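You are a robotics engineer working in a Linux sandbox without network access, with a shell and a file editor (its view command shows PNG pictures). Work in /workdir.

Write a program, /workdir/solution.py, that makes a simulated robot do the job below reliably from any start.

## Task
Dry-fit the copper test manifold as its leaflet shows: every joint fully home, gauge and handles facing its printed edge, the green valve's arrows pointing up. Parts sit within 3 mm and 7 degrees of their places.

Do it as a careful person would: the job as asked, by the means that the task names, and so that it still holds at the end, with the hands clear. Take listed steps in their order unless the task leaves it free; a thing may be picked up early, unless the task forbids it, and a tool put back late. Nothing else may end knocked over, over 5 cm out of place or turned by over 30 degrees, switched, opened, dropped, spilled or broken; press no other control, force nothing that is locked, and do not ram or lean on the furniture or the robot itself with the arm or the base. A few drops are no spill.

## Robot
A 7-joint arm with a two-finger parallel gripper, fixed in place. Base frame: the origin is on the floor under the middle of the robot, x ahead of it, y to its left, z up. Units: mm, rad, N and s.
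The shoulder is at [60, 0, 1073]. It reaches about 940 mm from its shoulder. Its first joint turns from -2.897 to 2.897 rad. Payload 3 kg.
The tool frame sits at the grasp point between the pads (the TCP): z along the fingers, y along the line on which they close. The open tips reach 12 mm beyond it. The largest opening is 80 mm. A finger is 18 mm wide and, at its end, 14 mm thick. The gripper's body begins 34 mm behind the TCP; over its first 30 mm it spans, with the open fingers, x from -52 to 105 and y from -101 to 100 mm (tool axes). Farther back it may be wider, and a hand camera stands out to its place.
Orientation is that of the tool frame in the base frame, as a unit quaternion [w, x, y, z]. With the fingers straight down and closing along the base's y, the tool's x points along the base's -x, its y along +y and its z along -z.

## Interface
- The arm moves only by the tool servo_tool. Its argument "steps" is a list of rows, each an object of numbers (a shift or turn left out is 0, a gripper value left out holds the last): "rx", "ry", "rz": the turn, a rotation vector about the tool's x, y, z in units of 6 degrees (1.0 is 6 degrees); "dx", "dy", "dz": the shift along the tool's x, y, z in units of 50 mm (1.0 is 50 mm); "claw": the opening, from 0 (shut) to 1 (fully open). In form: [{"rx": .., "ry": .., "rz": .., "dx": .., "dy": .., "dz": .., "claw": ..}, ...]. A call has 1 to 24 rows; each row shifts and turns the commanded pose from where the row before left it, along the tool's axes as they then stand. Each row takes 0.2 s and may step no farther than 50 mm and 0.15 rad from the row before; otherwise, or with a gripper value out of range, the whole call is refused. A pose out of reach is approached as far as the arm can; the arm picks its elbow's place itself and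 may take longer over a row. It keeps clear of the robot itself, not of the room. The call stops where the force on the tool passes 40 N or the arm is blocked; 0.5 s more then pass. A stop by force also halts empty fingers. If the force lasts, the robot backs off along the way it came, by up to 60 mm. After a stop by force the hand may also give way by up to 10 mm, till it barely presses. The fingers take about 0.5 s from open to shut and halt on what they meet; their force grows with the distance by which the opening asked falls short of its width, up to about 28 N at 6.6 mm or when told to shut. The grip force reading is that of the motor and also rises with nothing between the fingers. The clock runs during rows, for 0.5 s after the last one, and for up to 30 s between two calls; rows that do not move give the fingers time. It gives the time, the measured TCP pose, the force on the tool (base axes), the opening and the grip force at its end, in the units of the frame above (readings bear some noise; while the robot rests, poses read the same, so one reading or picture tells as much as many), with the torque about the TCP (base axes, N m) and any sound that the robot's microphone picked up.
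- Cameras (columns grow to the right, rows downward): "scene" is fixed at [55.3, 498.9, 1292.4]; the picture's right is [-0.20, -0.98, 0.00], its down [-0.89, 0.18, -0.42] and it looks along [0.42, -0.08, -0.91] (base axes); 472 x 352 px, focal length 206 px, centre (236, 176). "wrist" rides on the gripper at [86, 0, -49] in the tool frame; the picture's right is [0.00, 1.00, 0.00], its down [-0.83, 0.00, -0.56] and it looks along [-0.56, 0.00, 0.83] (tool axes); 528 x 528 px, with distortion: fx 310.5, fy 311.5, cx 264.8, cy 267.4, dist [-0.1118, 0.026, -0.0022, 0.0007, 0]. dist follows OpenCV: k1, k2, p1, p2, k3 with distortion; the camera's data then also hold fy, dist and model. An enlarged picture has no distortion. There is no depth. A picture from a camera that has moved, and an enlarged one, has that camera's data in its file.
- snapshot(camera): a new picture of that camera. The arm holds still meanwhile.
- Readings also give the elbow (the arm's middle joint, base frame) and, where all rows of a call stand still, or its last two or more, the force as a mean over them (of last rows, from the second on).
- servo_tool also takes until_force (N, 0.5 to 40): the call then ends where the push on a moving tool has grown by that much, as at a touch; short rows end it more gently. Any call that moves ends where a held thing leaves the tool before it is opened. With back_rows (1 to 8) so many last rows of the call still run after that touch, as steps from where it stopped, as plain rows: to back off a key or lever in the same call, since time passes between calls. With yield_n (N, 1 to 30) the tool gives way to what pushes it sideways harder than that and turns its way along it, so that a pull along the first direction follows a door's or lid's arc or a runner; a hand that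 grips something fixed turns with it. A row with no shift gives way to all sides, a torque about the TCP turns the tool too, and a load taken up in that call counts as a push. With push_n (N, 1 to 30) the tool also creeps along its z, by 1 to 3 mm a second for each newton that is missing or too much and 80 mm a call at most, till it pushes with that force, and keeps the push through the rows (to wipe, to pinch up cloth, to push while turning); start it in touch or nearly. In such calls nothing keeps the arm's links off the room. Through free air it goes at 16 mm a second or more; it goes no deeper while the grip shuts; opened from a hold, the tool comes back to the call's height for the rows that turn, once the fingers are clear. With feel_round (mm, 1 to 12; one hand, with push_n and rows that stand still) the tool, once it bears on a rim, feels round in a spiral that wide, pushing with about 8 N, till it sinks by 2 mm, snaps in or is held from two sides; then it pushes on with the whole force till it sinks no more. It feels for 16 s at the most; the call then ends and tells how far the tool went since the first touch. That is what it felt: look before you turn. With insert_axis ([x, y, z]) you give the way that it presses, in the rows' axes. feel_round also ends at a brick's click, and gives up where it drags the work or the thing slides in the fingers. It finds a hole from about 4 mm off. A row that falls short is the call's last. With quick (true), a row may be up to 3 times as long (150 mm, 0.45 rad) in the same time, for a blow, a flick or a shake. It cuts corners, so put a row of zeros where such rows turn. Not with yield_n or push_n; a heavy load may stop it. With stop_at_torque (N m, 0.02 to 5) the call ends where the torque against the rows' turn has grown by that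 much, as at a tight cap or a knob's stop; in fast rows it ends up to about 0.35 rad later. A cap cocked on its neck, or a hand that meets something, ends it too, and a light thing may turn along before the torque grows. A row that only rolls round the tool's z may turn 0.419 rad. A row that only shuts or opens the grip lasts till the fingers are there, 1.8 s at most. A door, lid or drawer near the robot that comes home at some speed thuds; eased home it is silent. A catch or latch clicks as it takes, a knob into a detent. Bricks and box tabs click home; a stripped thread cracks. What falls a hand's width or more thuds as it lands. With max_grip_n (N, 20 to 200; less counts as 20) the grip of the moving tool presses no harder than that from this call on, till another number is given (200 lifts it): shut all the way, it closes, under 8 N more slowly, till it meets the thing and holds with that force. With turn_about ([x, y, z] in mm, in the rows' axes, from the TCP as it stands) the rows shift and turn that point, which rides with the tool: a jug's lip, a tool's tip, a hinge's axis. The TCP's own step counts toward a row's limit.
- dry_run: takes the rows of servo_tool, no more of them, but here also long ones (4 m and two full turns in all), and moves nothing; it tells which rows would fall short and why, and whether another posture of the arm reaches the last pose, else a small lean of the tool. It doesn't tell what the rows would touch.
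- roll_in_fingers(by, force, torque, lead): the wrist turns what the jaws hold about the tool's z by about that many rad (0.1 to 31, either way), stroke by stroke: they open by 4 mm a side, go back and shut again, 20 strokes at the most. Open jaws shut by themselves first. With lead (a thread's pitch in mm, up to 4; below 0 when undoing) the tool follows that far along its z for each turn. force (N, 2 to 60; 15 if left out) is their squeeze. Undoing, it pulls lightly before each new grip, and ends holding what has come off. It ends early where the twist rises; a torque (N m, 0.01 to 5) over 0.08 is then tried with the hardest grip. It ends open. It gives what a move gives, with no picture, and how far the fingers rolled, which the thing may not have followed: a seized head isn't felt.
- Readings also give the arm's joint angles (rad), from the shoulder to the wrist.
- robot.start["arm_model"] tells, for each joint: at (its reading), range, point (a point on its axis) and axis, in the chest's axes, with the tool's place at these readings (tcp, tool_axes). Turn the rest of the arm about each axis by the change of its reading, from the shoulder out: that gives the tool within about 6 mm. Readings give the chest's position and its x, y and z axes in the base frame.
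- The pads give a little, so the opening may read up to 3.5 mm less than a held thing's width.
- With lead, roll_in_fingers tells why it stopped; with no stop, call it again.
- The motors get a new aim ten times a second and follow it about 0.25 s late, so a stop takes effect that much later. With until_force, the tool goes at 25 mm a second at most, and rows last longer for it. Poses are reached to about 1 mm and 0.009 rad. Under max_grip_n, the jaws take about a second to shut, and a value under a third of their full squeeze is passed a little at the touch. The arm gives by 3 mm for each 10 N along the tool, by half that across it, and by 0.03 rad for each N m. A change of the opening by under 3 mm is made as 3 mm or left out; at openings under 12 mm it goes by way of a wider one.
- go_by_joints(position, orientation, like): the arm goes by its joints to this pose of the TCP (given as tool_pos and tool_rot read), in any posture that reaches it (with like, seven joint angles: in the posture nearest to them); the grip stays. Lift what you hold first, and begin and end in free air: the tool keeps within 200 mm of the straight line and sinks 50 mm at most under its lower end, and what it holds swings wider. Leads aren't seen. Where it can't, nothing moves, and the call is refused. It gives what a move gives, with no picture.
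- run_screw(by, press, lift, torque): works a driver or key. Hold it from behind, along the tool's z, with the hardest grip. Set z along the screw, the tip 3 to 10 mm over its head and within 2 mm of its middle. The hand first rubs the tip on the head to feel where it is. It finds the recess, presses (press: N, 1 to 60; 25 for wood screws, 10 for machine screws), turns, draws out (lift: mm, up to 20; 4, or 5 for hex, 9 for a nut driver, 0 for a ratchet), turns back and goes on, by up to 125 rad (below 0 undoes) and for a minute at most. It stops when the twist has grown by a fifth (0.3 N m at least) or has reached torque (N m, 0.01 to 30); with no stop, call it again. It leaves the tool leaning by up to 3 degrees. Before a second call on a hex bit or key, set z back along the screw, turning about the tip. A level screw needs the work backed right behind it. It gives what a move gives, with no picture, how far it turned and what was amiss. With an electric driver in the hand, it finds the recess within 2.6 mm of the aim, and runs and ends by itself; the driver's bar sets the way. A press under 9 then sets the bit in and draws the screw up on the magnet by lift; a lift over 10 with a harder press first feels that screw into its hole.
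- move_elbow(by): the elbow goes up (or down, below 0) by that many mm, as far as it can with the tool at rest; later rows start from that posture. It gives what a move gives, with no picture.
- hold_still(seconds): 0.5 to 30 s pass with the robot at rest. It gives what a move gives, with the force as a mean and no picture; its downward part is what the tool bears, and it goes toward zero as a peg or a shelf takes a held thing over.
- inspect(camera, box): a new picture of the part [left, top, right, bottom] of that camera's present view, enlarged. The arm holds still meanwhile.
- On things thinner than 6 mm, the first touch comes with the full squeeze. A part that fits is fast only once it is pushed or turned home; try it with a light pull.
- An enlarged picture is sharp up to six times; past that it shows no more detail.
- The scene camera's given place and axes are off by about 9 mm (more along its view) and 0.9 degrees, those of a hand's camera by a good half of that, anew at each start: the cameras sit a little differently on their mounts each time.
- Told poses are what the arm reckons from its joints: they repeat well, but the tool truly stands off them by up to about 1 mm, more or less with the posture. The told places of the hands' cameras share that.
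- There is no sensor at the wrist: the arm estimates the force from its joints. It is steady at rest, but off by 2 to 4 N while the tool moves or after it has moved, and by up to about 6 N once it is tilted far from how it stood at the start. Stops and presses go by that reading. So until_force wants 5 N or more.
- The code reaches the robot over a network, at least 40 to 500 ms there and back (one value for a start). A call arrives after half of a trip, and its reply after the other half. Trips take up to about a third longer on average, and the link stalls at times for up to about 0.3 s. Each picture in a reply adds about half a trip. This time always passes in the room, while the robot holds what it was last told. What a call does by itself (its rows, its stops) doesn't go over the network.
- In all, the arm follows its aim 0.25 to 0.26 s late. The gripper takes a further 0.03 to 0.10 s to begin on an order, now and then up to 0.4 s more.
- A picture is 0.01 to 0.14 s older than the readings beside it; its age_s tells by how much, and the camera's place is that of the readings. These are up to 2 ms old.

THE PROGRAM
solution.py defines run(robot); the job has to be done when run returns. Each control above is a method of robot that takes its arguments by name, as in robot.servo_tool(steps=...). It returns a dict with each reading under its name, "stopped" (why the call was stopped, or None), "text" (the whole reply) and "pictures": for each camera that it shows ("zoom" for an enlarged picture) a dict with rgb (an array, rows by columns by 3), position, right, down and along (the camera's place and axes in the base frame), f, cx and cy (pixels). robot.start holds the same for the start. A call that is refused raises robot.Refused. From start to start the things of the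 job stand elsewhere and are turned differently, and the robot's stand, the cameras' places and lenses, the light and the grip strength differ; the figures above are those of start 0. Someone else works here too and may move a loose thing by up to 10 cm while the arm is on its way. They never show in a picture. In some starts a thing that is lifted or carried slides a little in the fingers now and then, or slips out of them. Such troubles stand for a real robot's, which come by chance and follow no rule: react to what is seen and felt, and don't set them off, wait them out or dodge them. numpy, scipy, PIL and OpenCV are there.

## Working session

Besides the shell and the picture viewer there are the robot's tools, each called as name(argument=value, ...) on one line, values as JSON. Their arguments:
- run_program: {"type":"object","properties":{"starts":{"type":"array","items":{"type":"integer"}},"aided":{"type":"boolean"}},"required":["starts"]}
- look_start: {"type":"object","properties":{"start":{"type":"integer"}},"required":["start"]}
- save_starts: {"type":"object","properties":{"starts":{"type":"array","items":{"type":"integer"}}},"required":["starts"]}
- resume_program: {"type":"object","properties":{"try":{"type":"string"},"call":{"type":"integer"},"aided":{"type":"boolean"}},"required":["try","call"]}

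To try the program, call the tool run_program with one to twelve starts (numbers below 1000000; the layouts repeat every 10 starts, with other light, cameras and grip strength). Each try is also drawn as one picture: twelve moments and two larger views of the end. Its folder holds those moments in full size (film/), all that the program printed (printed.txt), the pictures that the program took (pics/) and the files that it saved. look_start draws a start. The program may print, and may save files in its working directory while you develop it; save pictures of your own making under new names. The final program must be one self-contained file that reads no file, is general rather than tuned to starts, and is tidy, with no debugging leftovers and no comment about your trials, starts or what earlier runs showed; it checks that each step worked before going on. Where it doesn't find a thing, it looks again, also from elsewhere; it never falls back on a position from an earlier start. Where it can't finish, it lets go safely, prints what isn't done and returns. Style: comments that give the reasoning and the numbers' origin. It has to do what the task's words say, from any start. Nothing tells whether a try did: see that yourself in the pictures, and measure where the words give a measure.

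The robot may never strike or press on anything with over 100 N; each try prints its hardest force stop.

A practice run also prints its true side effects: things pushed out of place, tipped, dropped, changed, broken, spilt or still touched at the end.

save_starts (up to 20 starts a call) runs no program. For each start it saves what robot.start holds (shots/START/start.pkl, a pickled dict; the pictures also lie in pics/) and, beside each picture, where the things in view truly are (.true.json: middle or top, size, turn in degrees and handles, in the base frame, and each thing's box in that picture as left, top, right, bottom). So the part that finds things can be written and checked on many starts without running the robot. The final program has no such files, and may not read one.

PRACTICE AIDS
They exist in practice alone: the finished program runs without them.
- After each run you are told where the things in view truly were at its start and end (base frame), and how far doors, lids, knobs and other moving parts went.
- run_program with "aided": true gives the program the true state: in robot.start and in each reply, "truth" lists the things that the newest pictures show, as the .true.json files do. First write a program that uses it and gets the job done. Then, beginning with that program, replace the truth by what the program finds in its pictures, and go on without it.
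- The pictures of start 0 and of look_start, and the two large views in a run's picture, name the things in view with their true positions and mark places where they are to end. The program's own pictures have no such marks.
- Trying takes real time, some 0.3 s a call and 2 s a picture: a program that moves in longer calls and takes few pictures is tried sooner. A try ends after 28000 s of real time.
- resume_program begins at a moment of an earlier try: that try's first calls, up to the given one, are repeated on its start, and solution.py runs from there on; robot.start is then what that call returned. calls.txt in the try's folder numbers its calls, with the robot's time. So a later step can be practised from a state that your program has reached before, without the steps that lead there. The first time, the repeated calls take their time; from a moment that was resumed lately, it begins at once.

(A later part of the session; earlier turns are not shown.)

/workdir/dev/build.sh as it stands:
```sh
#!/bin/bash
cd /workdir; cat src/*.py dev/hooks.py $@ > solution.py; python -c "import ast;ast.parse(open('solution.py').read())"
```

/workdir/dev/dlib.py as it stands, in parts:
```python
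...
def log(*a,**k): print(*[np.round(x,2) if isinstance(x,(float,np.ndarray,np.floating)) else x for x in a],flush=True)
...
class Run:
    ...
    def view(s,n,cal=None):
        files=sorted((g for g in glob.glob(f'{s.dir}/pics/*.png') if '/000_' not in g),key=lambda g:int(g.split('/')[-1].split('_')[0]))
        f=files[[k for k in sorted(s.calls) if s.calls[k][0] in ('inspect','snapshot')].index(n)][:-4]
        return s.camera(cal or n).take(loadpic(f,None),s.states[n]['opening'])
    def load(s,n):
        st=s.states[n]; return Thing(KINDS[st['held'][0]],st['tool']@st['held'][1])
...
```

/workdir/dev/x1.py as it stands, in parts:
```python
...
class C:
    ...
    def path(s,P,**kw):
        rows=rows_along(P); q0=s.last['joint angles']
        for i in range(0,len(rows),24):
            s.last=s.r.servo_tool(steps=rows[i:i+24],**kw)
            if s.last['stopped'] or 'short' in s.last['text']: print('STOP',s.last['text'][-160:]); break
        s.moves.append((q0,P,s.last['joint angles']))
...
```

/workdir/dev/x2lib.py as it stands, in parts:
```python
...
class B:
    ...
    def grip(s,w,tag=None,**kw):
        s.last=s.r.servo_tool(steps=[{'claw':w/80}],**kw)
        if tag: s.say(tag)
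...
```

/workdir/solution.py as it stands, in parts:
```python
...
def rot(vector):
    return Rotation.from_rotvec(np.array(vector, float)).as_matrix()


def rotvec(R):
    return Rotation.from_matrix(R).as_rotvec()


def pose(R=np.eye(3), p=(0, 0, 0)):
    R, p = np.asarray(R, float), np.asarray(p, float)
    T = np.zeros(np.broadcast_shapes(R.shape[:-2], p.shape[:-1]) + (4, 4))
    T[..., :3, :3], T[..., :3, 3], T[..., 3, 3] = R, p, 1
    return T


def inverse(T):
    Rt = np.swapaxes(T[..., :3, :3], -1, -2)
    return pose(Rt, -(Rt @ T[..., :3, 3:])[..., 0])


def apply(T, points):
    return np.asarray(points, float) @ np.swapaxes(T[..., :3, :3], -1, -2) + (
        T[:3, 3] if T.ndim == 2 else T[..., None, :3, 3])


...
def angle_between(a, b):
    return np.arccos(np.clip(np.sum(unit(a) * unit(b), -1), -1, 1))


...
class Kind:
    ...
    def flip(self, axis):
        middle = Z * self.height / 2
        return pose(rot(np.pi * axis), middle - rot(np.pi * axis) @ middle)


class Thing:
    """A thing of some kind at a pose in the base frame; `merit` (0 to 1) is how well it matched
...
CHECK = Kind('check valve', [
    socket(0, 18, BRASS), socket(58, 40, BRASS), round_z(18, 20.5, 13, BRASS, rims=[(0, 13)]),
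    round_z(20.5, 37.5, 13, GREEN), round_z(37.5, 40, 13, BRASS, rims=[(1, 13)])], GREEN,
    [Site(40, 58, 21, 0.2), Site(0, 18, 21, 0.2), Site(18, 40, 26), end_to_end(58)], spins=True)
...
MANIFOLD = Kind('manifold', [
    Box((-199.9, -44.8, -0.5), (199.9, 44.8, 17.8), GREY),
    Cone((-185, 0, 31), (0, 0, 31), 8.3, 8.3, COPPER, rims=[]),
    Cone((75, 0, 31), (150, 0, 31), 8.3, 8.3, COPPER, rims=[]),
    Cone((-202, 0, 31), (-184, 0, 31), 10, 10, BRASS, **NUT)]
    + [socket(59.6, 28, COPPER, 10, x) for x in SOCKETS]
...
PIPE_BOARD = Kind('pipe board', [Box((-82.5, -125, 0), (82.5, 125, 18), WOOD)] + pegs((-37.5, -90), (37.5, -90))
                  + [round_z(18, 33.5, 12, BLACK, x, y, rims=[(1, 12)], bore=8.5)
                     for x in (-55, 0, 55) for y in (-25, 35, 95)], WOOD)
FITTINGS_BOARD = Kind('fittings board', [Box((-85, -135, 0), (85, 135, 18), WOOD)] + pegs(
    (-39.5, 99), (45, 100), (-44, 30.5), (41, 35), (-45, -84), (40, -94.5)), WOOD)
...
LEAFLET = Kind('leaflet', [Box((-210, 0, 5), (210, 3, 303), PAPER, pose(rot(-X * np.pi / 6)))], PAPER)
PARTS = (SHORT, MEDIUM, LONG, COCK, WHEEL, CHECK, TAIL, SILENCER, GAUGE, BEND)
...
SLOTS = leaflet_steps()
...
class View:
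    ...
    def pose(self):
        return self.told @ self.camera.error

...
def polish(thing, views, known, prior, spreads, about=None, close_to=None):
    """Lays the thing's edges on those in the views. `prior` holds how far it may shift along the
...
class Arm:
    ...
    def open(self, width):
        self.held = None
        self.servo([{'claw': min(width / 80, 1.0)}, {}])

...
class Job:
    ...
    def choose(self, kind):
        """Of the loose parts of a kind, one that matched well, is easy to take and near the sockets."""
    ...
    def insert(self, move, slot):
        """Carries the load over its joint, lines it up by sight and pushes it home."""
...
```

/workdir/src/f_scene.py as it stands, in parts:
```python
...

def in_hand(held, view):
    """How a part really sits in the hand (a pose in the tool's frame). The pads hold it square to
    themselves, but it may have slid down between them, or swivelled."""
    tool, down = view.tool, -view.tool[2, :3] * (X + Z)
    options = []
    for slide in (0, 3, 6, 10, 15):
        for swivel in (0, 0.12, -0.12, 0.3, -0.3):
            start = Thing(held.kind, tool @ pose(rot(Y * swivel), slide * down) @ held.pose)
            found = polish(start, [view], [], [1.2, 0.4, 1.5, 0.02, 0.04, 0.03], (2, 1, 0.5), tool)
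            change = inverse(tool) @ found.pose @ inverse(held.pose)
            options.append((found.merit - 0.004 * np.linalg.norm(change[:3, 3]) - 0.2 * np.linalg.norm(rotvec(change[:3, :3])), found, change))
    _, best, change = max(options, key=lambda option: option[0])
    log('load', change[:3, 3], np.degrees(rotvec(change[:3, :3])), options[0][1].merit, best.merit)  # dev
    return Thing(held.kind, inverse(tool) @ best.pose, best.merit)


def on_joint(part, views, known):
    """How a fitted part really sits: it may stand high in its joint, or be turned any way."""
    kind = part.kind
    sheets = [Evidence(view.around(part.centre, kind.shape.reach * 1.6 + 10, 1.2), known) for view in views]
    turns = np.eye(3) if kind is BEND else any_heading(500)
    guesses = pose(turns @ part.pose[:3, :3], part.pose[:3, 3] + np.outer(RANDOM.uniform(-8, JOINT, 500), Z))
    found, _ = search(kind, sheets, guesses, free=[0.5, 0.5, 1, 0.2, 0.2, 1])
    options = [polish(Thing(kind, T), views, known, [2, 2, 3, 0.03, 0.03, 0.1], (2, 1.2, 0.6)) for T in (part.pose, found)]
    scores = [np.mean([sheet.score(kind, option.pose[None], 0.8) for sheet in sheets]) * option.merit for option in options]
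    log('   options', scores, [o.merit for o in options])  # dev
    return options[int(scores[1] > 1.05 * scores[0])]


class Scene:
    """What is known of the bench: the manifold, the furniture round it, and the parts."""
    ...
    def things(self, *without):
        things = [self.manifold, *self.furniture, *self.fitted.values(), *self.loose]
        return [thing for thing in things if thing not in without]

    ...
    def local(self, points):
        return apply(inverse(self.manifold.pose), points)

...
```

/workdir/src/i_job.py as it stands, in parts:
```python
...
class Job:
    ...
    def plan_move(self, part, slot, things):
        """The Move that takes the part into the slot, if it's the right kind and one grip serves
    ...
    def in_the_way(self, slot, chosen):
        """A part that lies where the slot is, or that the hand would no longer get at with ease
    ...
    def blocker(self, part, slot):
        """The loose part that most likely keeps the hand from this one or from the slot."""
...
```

```bash
cd /workdir; cat src/i_job.py
```

```text
# ----------------------------------------------------------------------------- the job

HOVER = 13.0        # a part waits so far over its joint; the camera then still sees the rim below it
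ASIDE = 130.0       # a part put down keeps so far from the sockets, out of the hand's way there
SURE = 0.5          # a find that matches worse may be a tool or a picture, and isn't touched
# A fitted part is put right from half of the 3 mm and 7 degrees that are allowed.
TOO_HIGH, TOO_TURNED = 1.5, np.radians(3.5)


class Lost(Exception):
    """The job can't go on."""


class Job:
    def __init__(self, robot):
        self.arm = Arm(robot)
        self.planner, self.scene = self.arm.planner, None
        self.sound = set()      # the slots whose parts were right when last looked at

    def things(self, *without):
        return self.scene.things(*without) if self.scene else []

    # ---- looking

    def tour(self, target, number, distances, pitches, radius=None, subject=None, lowest=0.0):
        """Pictures of a target from so many directions, as different as the arm can make them
        and, if there is a subject, with as little as possible in front of it."""
        arm, things = self.arm, self.things()
        poses, looks, costs = self.planner.viewpoints(arm.camera, target, distances, pitches, things, lowest)
        costs += 0.3 * RANDOM.random(len(costs))    # so that looking again isn't looking the same way
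        if subject is not None:
            probes = apply(subject.pose, subject.kind.probes[:16])
            near = [t for t in self.things(subject) if t.distance(target) < 200]
            for i, eye in enumerate(apply(poses, arm.camera.in_tool[None, :3, 3])[:, 0]):
                hidden = [t.kind.shape.hides(apply(inverse(t.pose), eye), apply(inverse(t.pose), probes), 3) for t in near]
                costs[i] += 2.5 * np.any(hidden, 0).mean()
        views = []
        while len(views) < number and np.isfinite(costs).any():
            swing = np.abs(arm.chain.roll(poses) - arm.chain.roll(arm.tool))
            best = np.argmin(costs + 0.12 * swing)
            try:
                arm.go(poses[best], things)
            except Mishap as mishap:
                log('view', mishap)  # dev
                costs[best] = np.inf
                continue
            views.append(arm.picture(None if radius is None else target, radius))
            costs += 3 * ramp(angle_between(looks, looks[best]), 1.1, 0)
        return views

    def overview(self, target, number):
        """Whole pictures from above everything on the bench."""
        return self.tour(target, number, (400, 460), (55, 68, 82), lowest=self.scene.bench + 295)

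    def get_bearings(self):
        """Finds the manifold, calibrates the camera on it and surveys the bench."""
        arm, shoulder = self.arm, self.arm.chain.shoulder
        arm.shift(Z * max(arm.ceiling - 30 - arm.tool[2, 3], 1))
        pads = []
        for opening, box in ((24, [165, 320, 365, 520]), (80, [90, 178, 440, 528])):
            arm.open(opening)
            pads.append(arm.camera.take(arm.robot.inspect(camera='wrist', box=box)['pictures']['zoom'], arm.opening))
        views, manifold = [], None
        for azimuths in ((60, 22, -16), (-55, 3, 41, 100), (-95, 140)):
            for azimuth in np.radians(azimuths):
                place = shoulder + rot(Z * azimuth) @ (430, 0, 10)
                arm.go(pose(downward(azimuth, -0.15), place), [])
                views.append(arm.picture())
            arm.camera.cast = arm.camera.cast + bench_tint(views)
            manifold = find_manifold(views)
            if manifold:
                break
        else:
            raise Lost('the manifold was not found')
        scene = self.scene = Scene(manifold)
        self.planner.bench = scene.bench
        for x in (400, 190, -30, -240, -440):
            views += self.overview(apply(manifold.pose, (x, -30, 30)), 3)
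        arm.camera.cast = arm.camera.cast + bench_tint(views)
        scene.manifold = calibrate(arm.camera, manifold, views, pads)
        self.planner.bench, arm.ceiling = scene.bench, scene.bench + 340
        scene.find_furniture(views)
        scene.review(views, apply(scene.manifold.pose, (-40, -40, 55)), (1100, 560, 100))
        scene.map_bench(views)
        report(self)  # dev

    def search_near(self, point):
        """Looks over the bench round a point for parts that have been moved or have fallen."""
        middle = np.append(point[:2], self.scene.bench + 30)
        found = self.scene.review(self.overview(middle, 4), middle + 40 * Z, (520, 520, 130))
        log('search_near', [(t.kind.name, self.scene.local(t.centre).round(), round(t.merit, 2)) for t in found])  # dev

    def search_all(self, kind):
        """Looks over the bench again, bit by bit and from closer by, till a part of this kind shows."""
        scene = self.scene
        scene.loose = [part for part in scene.loose if part.merit > SURE]
        for x, y in [(x, 20) for x in (-100, 130, -330, 350, -530)] + [(x, -170) for x in (-420, -140, 140, 400)] + [(560, 0)]:
            middle = apply(scene.manifold.pose, (x, y, 35))
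            views = self.tour(middle, 4, (300, 380), (45, 65, 85))
            found = scene.review(views, middle + 70 * Z, (360, 420, 200))
            log('search_all', x, y, [(t.kind.name, self.scene.local(t.centre).round(), round(t.merit, 2)) for t in found])  # dev
            if any(part.kind is kind and part.merit > SURE for part in found):
                return
        raise Lost(f'no {kind.name} can be found')

    def examine(self, part):
        """Looks closely at a part and its neighbours. Gives the part as it's found afresh, and
        the views; it may also turn out to be another kind, or to be gone."""
        scene, middle = self.scene, part.centre
        views = self.tour(middle, 2, (240, 320), (38, 52, 70), 70 + part.kind.shape.reach, part)
        scene.loose.remove(part)
        found = scene.review(views, middle, (150, 150, 70 + 2 * part.kind.shape.reach))
        log('examine', part.kind.name, scene.local(middle).round(), [(t.kind.name, scene.local(t.centre).round(), round(t.merit, 2), t.note, tr(t)) for t in found])  # dev
        same = [t for t in found if t.kind is part.kind and t.merit > SURE]
        if not same:
            self.search_near(middle)
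            raise Mishap(f'the {part.kind.name} is not where it was seen')
        part = min(same, key=lambda t: np.linalg.norm(t.centre - middle))
        if part.kind is CHECK and arrow_vote(part, views, self.things(part)) < 0:
            part.pose = part.pose @ CHECK.flip(X)
        return part, views

    # ---- choosing

    def slot_pose(self, slot):
        return self.scene.manifold.pose @ slot.pose

    def spots(self, part, things):
        """A few free places on the bench, near the part and out of the way, with a fee for each."""
        places = self.scene.places[self.scene.off_row(self.scene.places) > ASIDE]
        free = np.minimum(gap(places + 18 * Z, things, 100), 100)
        radius = np.linalg.norm((places - self.arm.chain.shoulder)[:, :2], axis=1)
        fees = (100 - free) / 40 + np.linalg.norm(places - part.centre, axis=1) / 500 + np.abs(radius - 560) / 400
        fees[free < part.kind.shape.reach + 8] = np.inf
        chosen = []
        while len(chosen) < 5 and np.isfinite(fees).any():
            chosen.append((places[fees.argmin()], fees.min()))
            fees[np.linalg.norm(places - chosen[-1][0], axis=1) < 90] = np.inf
        return chosen

    def resting_places(self, part, things, rests):
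        """Poses in which the part rests on a free spot, turned like one of the rests, and their fees."""
        spots, shape, goals, fees = self.spots(part, things), part.kind.shape, [], []
        for rest in rests:
            foot = np.append((rest @ shape.centre)[:2], (shape.skin(3) @ rest[2]).min())
            for turn in rot(np.outer(np.arange(12) * np.pi / 6, Z)):
                goals += [pose(turn @ rest, place - turn @ foot) for place, _ in spots]
                fees += [fee - spots[0][1] for _, fee in spots]
        if not goals:
            raise Lost('there is no free spot on the bench')
        return np.array(goals), np.array(fees)

    def plan_aside(self, part, things, rests):
        return self.planner.plan(part, things, *self.resting_places(part, things, rests), weight=0.5)

    def plan_move(self, part, slot, things):
        """The Move that takes the part into the slot, if it's the right kind and one grip serves
        both ends at ease; else one that puts it where it can be gripped better, standing if it can
        be. Gives the Move (None if there is none) and whether it goes into the slot."""
        kind, direct = part.kind, None
        if kind is slot.kind:
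            direct = self.planner.plan(part, things, self.slot_pose(slot) @ equivalents(kind, flips=kind is BEND))
        if direct and direct.cost < 4:
            return direct, True
        aside = self.plan_aside(part, things, [kind.standing])
        if direct and (aside is None or direct.cost < aside.cost + 2):
            return direct, True
        return aside or self.plan_aside(part, things, kind.lying), False

    def access(self, part, things):
        """What it costs to take hold of a part; 5 stands for all that's worse."""
        move = self.planner.plan(part, things, limit=5)
        return move.cost if move else 5

    def choose(self, kind):
        """Of the loose parts of a kind, one that matched well, is easy to take and near the sockets."""
        def rank(part):
            return min(self.scene.off_row(part.centre) / 70, 3) + 30 * max(0.65 - part.merit, 0)

        parts = sorted((part for part in self.scene.loose if part.kind is kind), key=rank)
        best, least = parts[0], np.inf
        for part in parts if len(parts) > 1 else []:
            if rank(part) < least and (cost := rank(part) + self.access(part, self.things(part))) < least:
                best, least = part, cost
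        return best

    def in_the_way(self, slot, chosen):
        """A part that lies where the slot is, or that the hand would no longer get at with ease
        once the slot is filled."""
        ghost = Thing(slot.kind, self.slot_pose(slot))
        for part in self.scene.loose:
            away = gap(part.skin(6), [ghost], 120).min()
            if part is chosen or part.merit < SURE or away > 120:
                continue
            later = self.access(part, self.things(part, chosen) + [ghost])
            if away < 4 or (later > 1.8 and later > self.access(part, self.things(part)) + 1):
                return part

    def blocker(self, part, slot):
        """The loose part that most likely keeps the hand from this one or from the slot."""
        ends = np.array([part.centre, self.slot_pose(slot)[:3, 3]])
        near = sorted((t for t in self.scene.loose if t is not part and t.merit > SURE and t.distance(ends).min() < 130),
                      key=lambda t: t.distance(ends).min())
        free = [t for t in near[:4] if self.access(t, self.things(t)) < 5]
        if not free:
            raise Mishap(f'the hand cannot get at the {part.kind.name}')
        return next((t for t in free if self.plan_move(part, slot, self.things(part, t))[0]), free[0])

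    # ---- handling

    def grasp(self, move, views):
        """Closes the fingers on the part, after a last look from just before it."""
        arm, scene, part = self.arm, self.scene, move.part
        goal = move.source @ move.grip
        arm.go(goal @ pose(p=-STAND_OFF * Z), self.things(), then=goal)
        view = arm.picture(part.centre, part.kind.shape.reach + 15)
        seen = polish(Thing(part.kind, move.source), views + [view], self.things(part), FREE, (1.5, 0.7))
        in_sight, right = scene.shows(part, [view])
        alone = polish(seen, [view], self.things(part), FREE / 10, (0.7,))
        log('pick', (seen.centre - part.centre), seen.merit, alone.merit, in_sight, right, tr(seen))  # dev
        if in_sight > 0.3 and (alone.merit < 0.35 or right < 0.4):
            raise Mishap(f'the {part.kind.name} has been moved')
        goal = seen.pose @ move.grip
        arm.open(move.opening)
        arm.settle(goal @ pose(p=-32 * Z))
        if not arm.land(goal, 8, 5, early=3):
            self.withdraw()
            raise Mishap(f'the fingers met something on the way to the {part.kind.name}')
        arm.shut()
        log('grip', arm.opening, move.width, (inverse(goal) @ arm.tool)[:3, 3])  # dev
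        # The pads give, so the opening reads up to 3.5 mm less; a hexagon may be held by its flats.
        if not -5.5 < arm.opening - move.width < 2.5:
            arm.open(max(move.opening, arm.loose_opening))
            self.withdraw()
            raise Mishap(f'the fingers did not close on the {part.kind.name} as planned')
        scene.forget(part)
        arm.held = Thing(part.kind, inverse(arm.tool) @ seen.pose)
        arm.held.pose[1, 3] = inverse(move.grip)[1, 3]      # the pads have centred it

    def withdraw(self):
        """Lets go, and backs off along the fingers."""
        arm = self.arm
        if arm.held:
            arm.open(arm.loose_opening)
        arm.glide(line(arm.tool, arm.tool @ pose(p=-STAND_OFF * Z), 12))
        arm.open(80)

    def check_load(self, *more):
        """Measures how the part sits in the hand, in a picture that also shows these points."""
        arm = self.arm
        load = arm.load
        points = np.vstack([apply(load.pose, load.kind.probes), arm.tool[:3, 3], *more])
        view = arm.picture_of(points, 12)
        arm.held = in_hand(arm.held, view)
        log('   ', tr(arm.load))  # dev
        return view

    def carry(self, goal, height):
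        """Carries the load to so high over a pose of the part."""
        grip = inverse(self.arm.held.pose)
        self.arm.go(shifted(goal, Z * height) @ grip, self.things(), then=goal @ grip)

    def put_down(self, goal):
        """Sets the load down on the bench, by touch."""
        arm = self.arm
        self.carry(goal, 35)
        self.check_load()
        tool = goal @ inverse(arm.held.pose)
        if self.planner.slack(tool[None], hand_points(arm.loose_opening), self.things())[0] < -1.5:
            # It has slid in the fingers, so it goes down as it hangs.
            tool = shifted(arm.tool, Z * (self.scene.bench - arm.load.skin(3)[:, 2].min()))
        arm.settle(shifted(tool, Z * (10 if arm.held.merit > SURE else 30)))
        arm.land(shifted(tool, -Z * 12), 5, 1.5, early=14.5)
        log('put', (arm.tool - tool)[:3, 3])  # dev
        self.scene.loose.append(arm.load)
        self.withdraw()

    def unload(self):
        """Gets the hand free after a mishap: the load goes down standing, or else as it hangs."""
        arm, things = self.arm, self.things()
        for rest in (arm.held.kind.standing, arm.load.pose[:3, :3]):
            goal = self.planner.place(arm.held, arm.loose_opening, things, *self.resting_places(arm.load, things, [rest]))
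            if goal is not None:
                return self.put_down(goal)
        raise Mishap(f'the {arm.held.kind.name} cannot be put down')

    def joint_pose(self, slot, goal, view):
        """The goal moved onto the joint as the view shows it; a stack may lean a little."""
        if not slot.below:
            plate = polish(self.scene.manifold, [view], [self.arm.load], [1, 1, 1e-3, 1e-5, 1e-5, 1e-5], (1.5, 0.7),
                           close_to=goal[:3, 3])
            return shifted(goal, (plate.pose - self.scene.manifold.pose)[:3, 3])
        mouths = []
        for below in slot.below:
            part = self.scene.fitted[below]
            seen = polish(part, [view], self.things(part) + [self.arm.load], [1.5, 1.5, 1e-3, 0.005, 0.005, 0.02], (2, 1, 0.5))
            mouths.append(apply(seen.pose, Z * (part.kind.height - JOINT / 2)))
            log('joint', (seen.centre - part.centre)[:2], seen.merit, self.scene.local(mouths[-1])[:2])  # dev
        turn = np.eye(3)
        if len(mouths) == 2:
            turn = rot(Z * wrap(heading(mouths[1] - mouths[0]) - heading(self.scene.manifold.pose[:3, 0])))
        return pose(turn @ goal[:3, :3], np.append(np.mean(mouths, 0)[:2], goal[2, 3]))

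    def line_up(self, slot, nominal):
        """Holds the load just over its joint, by sight. Gives the pose in which it's home."""
        arm = self.arm
        for _ in range(3):
            view = self.check_load(apply(nominal, [(x, 0, 0) for x in slot.joints]))
            if arm.held.merit < 0.4:
                raise Mishap(f'the {slot.kind.name} has turned in the fingers')
            goal = self.joint_pose(slot, nominal, view)
            tool = goal @ inverse(arm.held.pose)
            if self.planner.slack(tool[None], hand_points(arm.loose_opening), self.things())[0] < -2.5:
                raise Mishap(f'the {slot.kind.name} has slid too far in the fingers')
            hover = shifted(tool, Z * (JOINT + HOVER))
            off = np.abs(hover - arm.tool)[:3].dot([30, 30, 30, 1]).max()
            arm.settle(hover)
            if off < 5:
                break
        return goal

    def push_home(self, goal):
        """Lowers the load into its joint by touch. Gives how far it stays above the goal."""
        arm = self.arm

        def proud():
            return arm.load.pose[2, 3] - goal[2, 3]

        arm.feel(line(arm.tool, shifted(arm.tool, -Z * (proud() + 3)), 2), 7)
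        log('touch', proud(), arm.now['force'])  # dev
        if proud() > JOINT - 6:
            arm.servo([{}, {}], push_n=12, feel_round=5, insert_axis=(-Z @ arm.tool[:3, :3]).tolist())
            log('round', proud(), (arm.load.pose - goal)[:2, 3], arm.now['stopped'])  # dev
        if 0.8 < proud() < JOINT - 4:
            arm.feel(line(arm.tool, shifted(arm.tool, -Z * (proud() + 7)), 1), 16)
            log('push', proud(), arm.now['force'], (arm.load.pose - goal)[:2, 3])  # dev
        return proud()

    def insert(self, slot, nominal):
        """Carries the load over its joint, lines it up and pushes it home."""
        arm = self.arm
        self.carry(nominal, JOINT + HOVER + 15)
        for _ in range(3):
            goal = self.line_up(slot, nominal)
            arm.shift(-Z * (HOVER - 4))
            # Half way in, it's safe to let go; whether it's fully home is then seen from the side.
            if self.push_home(goal) < JOINT / 2:
                self.scene.fitted[slot] = Thing(slot.kind, goal)
                return self.withdraw()
            arm.shift(Z * max(goal[2, 3] + JOINT + HOVER - arm.load.pose[2, 3], 1))
        raise Mishap(f'{slot.name} would not go home')

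    # ---- checking

    def measure(self, slot):
        """Looks at a fitted part from the side, where its height shows. Gives how far it stands
        above its place, how far it's turned, and the views."""
        scene, part = self.scene, self.scene.fitted[slot]
        views = self.tour(part.centre, 2, (230, 320), (25, 40), part.kind.shape.reach + 25, part)
        seen = on_joint(part, views, self.things(part))
        _, right = scene.shows(seen, views, instead_of=part)
        fault = inverse(self.slot_pose(slot)) @ seen.pose
        turn = 0.0 if part.kind.spins or part.kind is BEND else heading(fault[:3, 0])
        log('verify', slot.name, fault[:3, 3], np.degrees(fault[:2, 2]), np.degrees(turn), seen.merit, right, tr(seen), tr(Thing(seen.kind, self.slot_pose(slot))))  # dev
        if seen.merit < 0.4 or right < 0.4:
            scene.forget(part)
            self.search_near(part.centre)
            raise Mishap(f'{slot.name} is not in its joint')
        scene.fitted[slot] = seen
        if part.kind is CHECK and arrow_vote(seen, views, self.things(seen)) < 0:
            scene.forget(seen)
            scene.loose.append(seen)
            raise Mishap("the check valve's arrows point down")
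        return fault[2, 3], turn, views

    def reseat(self, slot, high, turn, views):
        """Takes hold of a fitted part where it is, turns it back and pushes it down."""
        arm, part = self.arm, self.scene.fitted[slot]
        move = self.planner.plan(part, self.things(part))
        if move is None:
            raise Mishap(f'the hand cannot get at {slot.name}')
        self.grasp(move, views)
        try:
            axis = pose(p=part.centre * Z + part.pose[:3, 3] * (X + Y))
            turns = pose(rot(np.outer(np.linspace(0, -turn, int(abs(turn) / 0.03) + 2), Z)))
            path = axis @ turns @ inverse(axis) @ arm.tool
            free = np.logical_and.accumulate(self.planner.slack(path, hand_points(arm.loose_opening), self.things()) > -1)
            if free.sum() > 1:
                arm.feel(path[free], 12)
            arm.feel(line(arm.tool, shifted(arm.tool, -Z * (high + 7)), 1), 20 if high > TOO_HIGH else 7)
        finally:
            self.scene.fitted[slot] = arm.load
            self.withdraw()

    def make_sure(self, slot):
        """Checks a fitted part and puts it right. True if it didn't have to be touched."""
        self.sound.discard(slot)
        for attempt in range(4):
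            high, turn, views = self.measure(slot)
            if high < TOO_HIGH and abs(turn) < TOO_TURNED:
                self.sound.add(slot)
                return attempt == 0
            self.reseat(slot, high, turn, views)
        raise Mishap(f'{slot.name} stays out of place')

    # ---- the steps

    def advance(self, slot):
        """One move of one part toward filling the slot."""
        if not any(part.kind is slot.kind and part.merit > SURE for part in self.scene.loose):
            self.search_all(slot.kind)
        part = self.choose(slot.kind)
        part, views = self.examine(self.in_the_way(slot, part) or part)
        move, direct = self.plan_move(part, slot, self.things(part))
        if move is None:
            part, views = self.examine(self.blocker(part, slot))
            move, direct = self.plan_move(part, slot, self.things(part))
        if move is None:
            raise Mishap(f'the hand cannot get at the {part.kind.name}')
        log('move', direct, move.cost, move.width, inverse(move.grip)[:3, 3].round(), 'lean', [round(np.degrees(angle_between((T @ move.grip)[:3, 2], -Z))) for T in (move.source, move.goal)])  # dev
        self.grasp(move, views)
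        self.arm.shift(Z * (JOINT + 10))    # straight up, since it may stand in a cup or on a peg
        if direct:
            self.insert(slot, move.goal)
        else:
            self.put_down(move.goal)

    def fill(self, slot):
        """Works at a slot till its part is in and checked. True if nothing had to be touched."""
        arm, untouched = self.arm, True
        for _ in range(16):
            try:
                if arm.held:
                    self.unload()
                if slot in self.scene.fitted:
                    return self.make_sure(slot) and untouched
                self.advance(slot)
            except Dropped as mishap:
                log('MISHAP', mishap)  # dev
                where = arm.load.centre
                arm.open(80)
                self.search_near(where)
            except Mishap as mishap:
                log('MISHAP', mishap)  # dev
            untouched = False
        raise Lost(f'{slot.name} could not be fitted')

    def build(self):
        for slot in SLOTS:
            log('=====', slot.name, self.arm.now['t'])  # dev
            self.fill(slot)
        # Later work may have turned a handle or lifted a joint. The top parts' heights tell of all
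        # the joints below them.
        telling = [s for s in SLOTS if not s.kind.spins or all(s not in other.below for other in SLOTS)]
        for _ in range(3):
            log('===== inspection', self.arm.now['t'])  # dev
            if all([self.fill(slot) for slot in SLOTS if slot in telling or slot not in self.scene.fitted]):
                return

    def stand_clear(self):
        """Leaves the hand empty, high over the bench."""
        arm = self.arm
        if arm.held:
            try:
                self.unload()
            except (Mishap, Lost):
                # Straight down, till something bears the load.
                arm.feel(line(arm.tool, shifted(arm.tool, Z * (self.scene.bench - arm.tool[2, 3])), 2), 6)
                self.withdraw()
        arm.go(self.planner.raised(arm.tool, arm.ceiling), self.things())


def run(robot):
    job = Job(robot)
    for step in (lambda: (job.get_bearings(), job.build()), job.stand_clear):
        try:
            step()
        except (Mishap, Lost) as trouble:
            print(f'Stopped, since {trouble}.')
    undone = [slot.name for slot in SLOTS if slot not in job.sound]
    print('Not done: ' + ', '.join(undone) + '.' if undone else 'The manifold is dry-fitted and checked.')
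    finish(job)  # dev
```

```bash
cd /workdir; cat dev/hooks.py dev/dlib.py dev/t2.py dev/t3.py dev/truth.py; ls runs shots | head -60
```

```text
# ---- development hooks
import pickle as _pk, time as _tm, sys as _sy
cv2.setNumThreads(1)
np.set_printoptions(suppress=True, precision=2, linewidth=200)
_LOG = open('log.txt', 'w'); _T0 = _tm.time(); _EV = []; _JOB = []; _TR = [None]; _N = [0]
def _f(x):
    if isinstance(x, (float, np.floating)): return f'{x:.2f}'
    if isinstance(x, (list, tuple)): return '(' + ' '.join(_f(y) for y in x) + ')'
    return str(x)
def log(*a):
    s = ' '.join(_f(x) for x in a); _LOG.write(f'[{_N[0]} {_tm.time()-_T0:.0f}s] ' + s + '\n'); _LOG.flush()
    if a[0] in ('MISHAP',): print(_N[0], s[:150])
_NAMES = {'short copper riser':'short riser','medium copper riser':'medium riser','long copper riser':'long riser','blue ball cock':'ball cock','air silencer':'silencer','manifold gauge':'gauge'}
def tr(thing):
    T = _TR[0]
    if not T: return ''
    T = T['things'] if isinstance(T, dict) else T
    c = [t for t in T if _NAMES.get(t['name'], t['name']) == thing.kind.name]
    if not c: return 'T:none'
    t = min(c, key=lambda t: np.linalg.norm(thing.centre - t['centre']))
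    d = np.array(t['centre']) - thing.centre
    return 'T:%s yaw %s tilt %d/%d' % (d.round(1), '-' if thing.kind.spins else round(float(np.degrees(wrap(np.radians(t['yaw']) - heading(thing.pose[:3, 0])))), 1), t['tilt'], round(np.degrees(angle_between(thing.pose[:3, 2], Z))))
def trace(arm, args):
    r = arm.now
    if r['stopped'] and 'until_force' not in args and 'push_n' not in args or 'heard' in r['text'] or 'short' in r['text']:
        log('  reply', r['stopped'], r['text'].split(']]')[-1][-200:].strip())
def _state(job):
    sc, arm = job.scene, job.arm
    d = dict(error=arm.camera.error, cast=arm.camera.cast, in_tool=arm.camera.in_tool, opening=arm.opening, tool=arm.tool, q=arm.now['joint angles'],
             held=arm.held and (arm.held.kind.name, arm.held.pose.copy()), refused=list(arm.planner.refused))
    if sc: d.update(manifold=sc.manifold.pose, furniture=[(t.kind.name, t.pose) for t in sc.furniture], loose=[(t.kind.name, t.pose, t.merit) for t in sc.loose],
                    fitted=[(SLOTS.index(s), t.pose) for s, t in sc.fitted.items()])
    return d
class _Spy:
    def __init__(s, robot): s._r = robot; s.start = robot.start; s.Refused = robot.Refused
    def __getattr__(s, name):
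        f = getattr(s._r, name)
        def g(**k):
            _N[0] += 1
            if _JOB:
                with open('states.pkl', 'ab') as h: _pk.dump((_N[0], name, k if name != 'servo_tool' else {a: b for a, b in k.items() if a != 'steps'}, _state(_JOB[0])), h)
            r = f(**k)
            if 'truth' in r and name in ('inspect', 'snapshot'):
                _TR[0] = r['truth']
                with open('truth.pkl', 'ab') as h: _pk.dump((_N[0], r['truth']), h)
            return r
        return g
_init = Job.__init__
def _new(self, robot): _init(self, _Spy(robot)); _JOB.append(self); _pk.dump({k: v for k, v in robot.start.items() if k != 'pictures'}, open('start.pkl', 'wb'))
Job.__init__ = _new
def report(job):
    sc = job.scene; np.save('places.npy', sc.places)
    log('furniture', [(t.kind.name, sc.local(t.pose[:3, 3])[:2].round(), round(t.merit, 2)) for t in sc.furniture], len(sc.places))
    for t in sc.loose: log('  ', t.kind.name, sc.local(t.centre).round(), round(np.degrees(angle_between(t.pose[:3, 2], Z))), t.merit)
def finish(job):
    print('fitted', len(job.scene.fitted) if job.scene else None, 'calls', _N[0], 'real', round(_tm.time() - _T0), 'cpu', round(_tm.process_time()))
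import pickle,json,glob,sys,time
def log(*a,**k): print(*[np.round(x,2) if isinstance(x,(float,np.ndarray,np.floating)) else x for x in a],flush=True)
for _f in sorted(glob.glob('/workdir/src/*.py')): exec(compile(open(_f).read(),_f,'exec'))
np.set_printoptions(suppress=True,precision=2,linewidth=170)
def draw(view,pts,im=None,s=2,col=(0,255,0),cam=False):
    if im is None: im=cv2.resize(view.rgb[:,:,::-1],None,fx=s,fy=s,interpolation=cv2.INTER_CUBIC)
    uv=view.pixels(pts) if cam else view.project(pts)
    for u in uv[view.inside(uv)]:
        cv2.circle(im,tuple(int(round(c)) for c in ((u+0.5)*s-0.5)*4),3,col,-1,cv2.LINE_AA,2)
    return im
def grid(ims,cols,name,flip=False):
    h=max(i.shape[0] for i in ims); w=max(i.shape[1] for i in ims)
    ims=[np.pad(i[::-1,::-1] if flip else i,((0,h-i.shape[0]),(0,w-i.shape[1]),(0,0))) for i in ims]
    while len(ims)%cols: ims.append(ims[0]*0)
    cv2.imwrite(name,np.vstack([np.hstack(ims[i:i+cols]) for i in range(0,len(ims),cols)]))
CAM = pose([[0, -.8266, -.5627], [1, 0, 0], [0, -.5627, .8266]], [85.9, 0, -48.3])
def loadcal(f,cam=None):
    cam=cam or Camera(CAM); vs=[]
    for tag,p,R,w,q,pic in pickle.load(open(f,'rb')):
        v=cam.take(pic,w); v.tag=tag; v.q=q; v.wide=pic.get('dist') is not None; vs.append(v)
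    return cam,vs
def freefit(views,build,x0,prior,spreads,pitch=1.5,occl=None,rounds=3,verbose=False):
    """build(x,view)->(shape,T camera-from-model); dimensions may depend on x"""
    x=np.array(x0,float); x0=x.copy(); prior=np.array(prior,float)
    for spread in spreads:
      for _ in range(rounds):
        H=np.diag(1/prior**2); g=(x0-x)/prior**2; res=[]
        for v in views:
            def pts(x):
                sh,T=build(x,v); eye=inverse(T)[:3,3]
                f=[s.edges(eye,pitch) for s in sh.solids]
                return sh,T,eye,np.vstack([a for a,b in f]),np.vstack([b for a,b in f])
            sh,T,eye,P,Tn=pts(x)
            aside=0.05*unit(np.cross(P-eye,Tn))
            seen=~(sh.hides(eye,P+aside)&sh.hides(eye,P-aside))
            seen&=v.inside(v.pixels(apply(T,P)),4)
            if occl: seen&=~occl(v,apply(T,P))
            if seen.sum()<5: continue
            uv=v.pixels(apply(T,P[seen])); al=unit(v.pixels(apply(T,P[seen]+0.2*Tn[seen]))-uv); n=np.column_stack([-al[:,1],al[:,0]])
            scale=v.K[0,0]/apply(T,P[seen])[:,2].mean(); width=max(spread*scale,0.8)
            off,w=Sight(v,None,None).nearest_edges(uv,n,width)
            res.append(np.median(np.abs(off[w>0.5]))/scale if (w>0.5).any() else np.nan)
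            w=w/(1+(off/(0.7*width))**2)**2/max(0.6*scale,1.5)**2
            J=np.zeros((len(uv),len(x)))
            for i in range(len(x)):
                if prior[i]<1e-5: continue
                for sg in (1,-1):
                    d=np.zeros(len(x)); d[i]=sg*prior[i]*1e-4
                    _,T2,_,P2,_=pts(x+d)
                    if len(P2)==len(P):
                        J[:,i]=((v.pixels(apply(T2,P2[seen]))-uv)*n).sum(1)/d[i]; break
            J[np.abs(J).max(1)>1e4]=0
            H+=J.T@(J*w[:,None]); g+=J.T@(w*off)
        C=np.linalg.inv(H); x+=C@g
      if verbose: print(spread,x,np.array(res))
    return x,np.sqrt(np.diag(C)),np.array(res)
def six(x): return pose(rot(x[3:6]),x[:3])
def ortho(v,O,u,w,ur,wr,s=6,step=10,marks=None):
    """metric picture of the plane through O with axes u (right), w (up)"""
    U=np.arange(ur[0],ur[1],1/s); W=np.arange(wr[1],wr[0],-1/s)
    P=np.array(O,float)+U[None,:,None]*u+W[:,None,None]*w
    im=np.ascontiguousarray(sample(v.rgb,v.project(P))[:,:,::-1]); ov=im.copy()
    for a in range(int(np.ceil(ur[0]/step))*step,int(ur[1])+1,step):
        x=int(round((a-ur[0])*s)); cv2.line(ov,(x,0),(x,len(W)),(255,255,0),1); cv2.putText(im,str(a),(x+1,len(W)-3),0,0.33,(0,255,255),1);cv2.putText(ov,str(a),(x+1,len(W)-3),0,0.33,(0,255,255),1)
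    for a in range(int(np.ceil(wr[0]/step))*step,int(wr[1])+1,step):
        y=int(round((wr[1]-a)*s)); cv2.line(ov,(0,y),(len(U),y),(255,255,0),1); cv2.putText(im,str(a),(1,y-2),0,0.33,(0,255,255),1);cv2.putText(ov,str(a),(1,y-2),0,0.33,(0,255,255),1)
    return cv2.addWeighted(im,0.65,ov,0.35,0)
def loadpic(f,m):
    j=json.load(open(f+'.json')); j['rgb']=cv2.imread(f+'.png')[:,:,::-1].copy(); return j
def survey(s):
    cam,vs=loadcal(f'/workdir/runs/009_start{s}/cal.pkl'); cam.error,cam.cast,M=pickle.load(open('/workdir/dev/cal9.pkl','rb'))[s]
    return cam,[v for v in vs if v.wide],M
KINDS={k.name:k for k in PARTS+(MANIFOLD,PIPE_BOARD,FITTINGS_BOARD,LEAFLET)}
class Run:
    def __init__(s,name):
        s.dir=glob.glob(f'/workdir/runs/{name}*')[0]; s.states={}; s.calls={}
        with open(s.dir+'/states.pkl','rb') as h:
            while True:
                try: n,m,a,st=pickle.load(h)
                except EOFError: break
                s.states[n]=st; s.calls[n]=(m,a)
        s.start=pickle.load(open(s.dir+'/start.pkl','rb'))
    def camera(s,n):
        st=s.states[n]; c=Camera(st['in_tool']); c.error=st['error']; c.cast=st['cast']; return c
    def view(s,n,cal=None):
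        files=sorted((g for g in glob.glob(f'{s.dir}/pics/*.png') if '/000_' not in g),key=lambda g:int(g.split('/')[-1].split('_')[0]))
        f=files[[k for k in sorted(s.calls) if s.calls[k][0] in ('inspect','snapshot')].index(n)][:-4]
        return s.camera(cal or n).take(loadpic(f,None),s.states[n]['opening'])
    def load(s,n):
        st=s.states[n]; return Thing(KINDS[st['held'][0]],st['tool']@st['held'][1])
    def scene(s,n):
        st=s.states[n]; sc=Scene(Thing(MANIFOLD,st['manifold']))
        sc.furniture=[Thing(KINDS[k],T) for k,T in st['furniture']]; sc.loose=[Thing(KINDS[k],T,m) for k,T,m in st['loose']]
        sc.fitted={SLOTS[i]:Thing(SLOTS[i].kind,T) for i,T in st['fitted']}
        try: sc.places=np.load(s.dir+'/places.npy')
        except Exception: pass
        return sc
def over(view,thing,im=None,s=1,col=(0,255,0),pitch=1.0):
    P,_=thing.kind.shape.edges(apply(inverse(thing.pose),view.eye),pitch)
    return draw(view,apply(thing.pose,P),im,s,col)
def tr(t): return ''
import sys; sys.path.insert(0,'/workdir/dev')
from dlib import *
from truth import truth
cv2.setNumThreads(1)
for s in map(int,sys.argv[2:]):
    cam,ws,M=survey(s); t=time.time()
    sc=Scene(Thing(MANIFOLD,shifted(M,Z*0.6))); sc.find_furniture(ws); t1=time.time()-t
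    sc.review(ws,apply(M,(-40,-30,55)),(1120,620,100)); tr=truth(s); sc.map_bench(ws)
    L=sc.local(sc.places)
    print('START',s,round(t1),round(time.time()-t),len(sc.loose),[(f.kind.name[:4],*apply(inverse(M),f.pose[:3,3])[:2].round().astype(int).tolist(),round(np.degrees(heading((inverse(M)@f.pose)[:3,0])))) for f in sc.furniture],len(L),L.min(0)[:2],L.max(0)[:2],[k.name for k in sc.lacking()])
    for th in sc.loose:
        c=min((o for o in tr if o[0]==th.kind.name),key=lambda o:np.linalg.norm(th.centre-o[1]),default=None)
        d=th.centre-c[1]; tilt=np.degrees(angle_between(th.pose[:3,2],Z)); 
        if (len(th.kind.same)>1 or th.kind is CHECK) and th.kind is not BEND: tilt=min(tilt,180-tilt)
        ct=min(c[3],180-c[3]) if len(th.kind.same)>1 or th.kind is CHECK else c[3]
        bad=np.linalg.norm(d)>4 or abs(tilt-ct)>8
        if np.linalg.norm(d)<15: tr=[o for o in tr if o is not c]+[(c[0],np.array(c[1])+1e-3,999,c[3])]
        if bad or th.merit<0.55 or sys.argv[1]=='v': print('  ',th.kind.name,apply(inverse(M),th.centre).round(),d.round(1) if np.linalg.norm(d)<30 else 'FALSE',round(tilt),c[3],round(th.merit,2),*th.note)
    for o in tr:
        if o[2]!=999: print('   MISSED',o)
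    pickle.dump((sc.manifold.pose,[(f.kind.name,f.pose) for f in sc.furniture],[(f.kind.name,f.pose,f.merit) for f in sc.loose],sc.places),open(f'/workdir/dev/scene{s}.pkl','wb'))
import sys; sys.path.insert(0,'/workdir/dev')
from dlib import *
cv2.setNumThreads(1)
K={k.name:k for k in PARTS+(PIPE_BOARD,FITTINGS_BOARD,LEAFLET)}
class R: pass
for k in PARTS:
    t=time.time(); g=grips_of(k); print(k.name,len(g.costs),round(time.time()-t,1),end='; ')
print()
for s in map(int,sys.argv[1:]):
    r=R(); r.start=pickle.load(open(f'/workdir/shots/{s}/start.pkl','rb')); job=Job(r)
    Mp,f,l,pl=pickle.load(open(f'/workdir/dev/scene{s}.pkl','rb')); sc=job.scene=Scene(Thing(MANIFOLD,Mp)); sc.places=pl[sc.local(pl)[:,1]>-240]; sc.places=sc.places[sc.local(sc.places)[:,1]<100]
    sc.furniture=[Thing(K[n],T) for n,T in f]; sc.loose=[Thing(K[n],T,m) for n,T,m in l if abs(apply(inverse(Mp),T[:3,3])[0])<520 and m>0.45]; job.planner.bench=sc.bench
    print('START',s)
    for slot in SLOTS:
        for k in range(6):
            t=time.time(); c=[p for p in sc.loose if p.kind is slot.kind]
            if not c: print('none',slot.name); break
            c=[job.choose(slot.kind)]; part=job.shut_in(slot,c[0]) or c[0]; t1=time.time()-t; th=job.things(part)
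            if part.kind is CHECK and part.pose[2,2]<-.9: part.pose=part.pose@CHECK.flip(X)
            mv=job.plan_fit(part,slot,th) if part is c[0] else None; d=mv is not None
            mv=mv or job.plan_aside(part,th) or job.plan_aside(part,th,True)
            if mv is None: print('STUCK',part.kind.name,sc.local(part.centre)); sc.loose.remove(part); break
            print(' ',part.kind.name[:9],sc.local(part.centre).round()[:2],'FIT' if d else 'aside',round(mv.cost,1),mv.width,mv.grip[:3,3].round(),[round(np.degrees(angle_between((T @ mv.grip)[:3, 2], -Z))) for T in (mv.source, mv.goal)],round(t1,1),round(time.time()-t,1))
            sc.loose.remove(part)
            if d: sc.fitted[slot]=Thing(part.kind,mv.goal); break
            sc.loose.append(Thing(part.kind,mv.goal))
import json
NAMES={'short copper riser':'short riser','medium copper riser':'medium riser','long copper riser':'long riser','blue ball cock':'ball cock','wheel valve':'wheel valve','check valve':'check valve','hose tail':'hose tail','air silencer':'silencer','manifold gauge':'gauge','return bend':'return bend'}
def truth(s):
    out=[]
    for k in (s%10,s%10+10):
        for c in ('scene','wrist'):
            for t in json.load(open(f'/workdir/shots/{k}/pics/000_{c}.true.json'))['things']:
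                if t['name'] in NAMES and not any(NAMES[t['name']]==o[0] and sum(abs(a-b) for a,b in zip(o[1],t['centre']))<8 for o in out): out.append((NAMES[t['name']],t['centre'],t['yaw'],t['tilt']))
    return out
runs:
002_start1
003_start2
004_start2
005_start9
006_start12
006_start2
006_start22
006_start32
007_start2
008_start2
009_start10
009_start11
009_start12
009_start13
009_start14
009_start15
009_start16
009_start17
009_start18
009_start19
010_start13
010_start14

shots:
0
1
10
11
12
13
14
15
16
17
18
19
2
3
4
5
6
7
8
9
```

```bash
cd /workdir; python - <<'E'
s=open('src/f_scene.py').read()
old=s[s.index("def in_hand"):s.index("def on_joint")]
new='''def in_hand(held, view):
    """How a part really sits in the hand (a pose in the tool's frame). The pads hold it square to
    themselves, but it may have slid down between them, or swivelled. Among many fits some are
    better by chance, so a changed pose has to be clearly better."""
    tool, down = view.tool, -view.tool[2, :3] * (X + Z)
    options = []
    for slide in (0, 3, 6, 10, 15):
        for swivel in (0, 0.12, -0.12, 0.3, -0.3):
            start = Thing(held.kind, tool @ pose(rot(Y * swivel), slide * down) @ held.pose)
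            found = polish(start, [view], [], [1.2, 0.4, 1.5, 0.015, 0.025, 0.03], (2, 1, 0.5), tool)
            options.append((found.merit - 0.04 * bool(slide or swivel) - 0.004 * slide - 0.2 * abs(swivel), found))
    _, best = max(options, key=lambda option: option[0])
    change = inverse(tool) @ best.pose @ inverse(held.pose)  # dev
    log('load', change[:3, 3], np.degrees(rotvec(change[:3, :3])), options[0][1].merit, best.merit)  # dev
    return Thing(held.kind, inverse(tool) @ best.pose, best.merit)


'''
open('src/f_scene.py','w').write(s.replace(old,new))
E
cat > dev/t3.py <<'E'
import sys; sys.path.insert(0,'/workdir/dev')
from dlib import *
cv2.setNumThreads(1)
K={k.name:k for k in PARTS+(PIPE_BOARD,FITTINGS_BOARD,LEAFLET)}
class R: pass
for s in map(int,sys.argv[1:]):
    r=R(); r.start=pickle.load(open(f'/workdir/shots/{s}/start.pkl','rb')); job=Job(r)
    Mp,f,l,pl=pickle.load(open(f'/workdir/dev/scene{s}.pkl','rb')); sc=job.scene=Scene(Thing(MANIFOLD,Mp)); sc.places=pl[sc.local(pl)[:,1]>-240]; sc.places=sc.places[sc.local(sc.places)[:,1]<100]
    sc.furniture=[Thing(K[n],T) for n,T in f]; sc.loose=[Thing(K[n],T,m) for n,T,m in l if abs(apply(inverse(Mp),T[:3,3])[0])<520 and m>0.45]; job.planner.bench=sc.bench
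    print('START',s)
    for slot in SLOTS:
        for k in range(6):
            t=time.time(); c=[p for p in sc.loose if p.kind is slot.kind]
            if not c: print('none',slot.name); break
            c=job.choose(slot.kind); part=job.in_the_way(slot,c) or c; t1=time.time()-t; th=job.things(part)
            if part.kind is CHECK and part.pose[2,2]<-.9: part.pose=part.pose@CHECK.flip(X)
            mv,d=job.plan_move(part,slot,th)
            if mv is None:
                part=job.blocker(part,slot); mv,d=job.plan_move(part,slot,job.things(part)); print('blocker')
            if mv is None: print('STUCK',part.kind.name,sc.local(part.centre)); sc.loose.remove(part); break
            print(' ',part.kind.name[:9],sc.local(part.centre).round()[:2],'FIT' if d else 'aside',round(mv.cost,1),mv.width,mv.grip[:3,3].round(),[round(np.degrees(angle_between((T @ mv.grip)[:3, 2], -Z))) for T in (mv.source, mv.goal)],round(t1,1),round(time.time()-t,1))
            sc.loose.remove(part)
            if d: sc.fitted[slot]=Thing(part.kind,mv.goal); break
            sc.loose.append(Thing(part.kind,mv.goal))
E
export OMP_NUM_THREADS=1 OPENBLAS_NUM_THREADS=1; time python dev/t3.py 12; dev/build.sh; python -m pyflakes solution.py 2>&1 | head
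```

```text
START 12
  short ris [-243.   80.] FIT 0.2 16.0 [ 0.  0. 44.] [11, 11] 2.8 3.2
  short ris [  11. -168.] FIT 0.5 16.0 [ 0.  0. 44.] [11, 11] 1.1 1.8
  medium ri [-305.   46.] FIT 0.0 16.0 [ 0.  0. 70.] [1, 0] 0.3 0.5
  medium ri [-360.   46.] FIT 0.6 16.0 [ 0.  0. 70.] [11, 11] 0.2 0.9
  long rise [-416.   47.] FIT 0.0 16.0 [  0.   0. 124.] [0, 0] 0.6 0.9
  ball cock [193.  72.] FIT 0.2 28.0 [ 0.  0. 36.] [11, 11] 0.2 0.4
  ball cock [352. 133.] FIT 0.6 21.0 [ 0.  0. 55.] [1, 0] 0.1 0.3
  return be [-112. -105.] aside 0.7 16.5 [ 2.  0. 57.] [25, 25] 0.6 1.0
  wheel val [ 428. -179.] FIT 0.6 21.0 [ 0.  0. 59.] [1, 0] 0.5 1.4
  check val [ 223. -179.] FIT 0.6 21.0 [ 0.  0. 53.] [0, 0] 1.2 1.6
  short ris [-280.  126.] FIT 0.1 16.0 [ 0.  0. 44.] [0, 0] 0.2 0.5
  short ris [-384.  -39.] FIT 0.1 16.0 [ 0.  0. 44.] [1, 0] 0.3 0.5
  hose tail [ 0. 29.] FIT 3.0 11.0 [ 0.  3. 49.] [45, 45] 0.0 2.5
  short ris [-453.   13.] FIT 0.1 16.0 [ 0.  0. 44.] [2, 0] 0.0 0.2
  silencer [277. -21.] FIT 0.8 24.0 [ 0.  0. 24.] [12, 11] 0.0 0.2
  gauge [ 338. -140.] FIT 0.1 22.0 [ 0.  0. 58.] [11, 11] 0.1 1.2
  return be [-150. -150.] FIT 0.3 16.5 [ 2.  0. 57.] [11, 11] 0.0 0.3
python3.13: No module named pyflakes
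real	0m17.937s
user	0m17.586s
sys	0m0.290s
```

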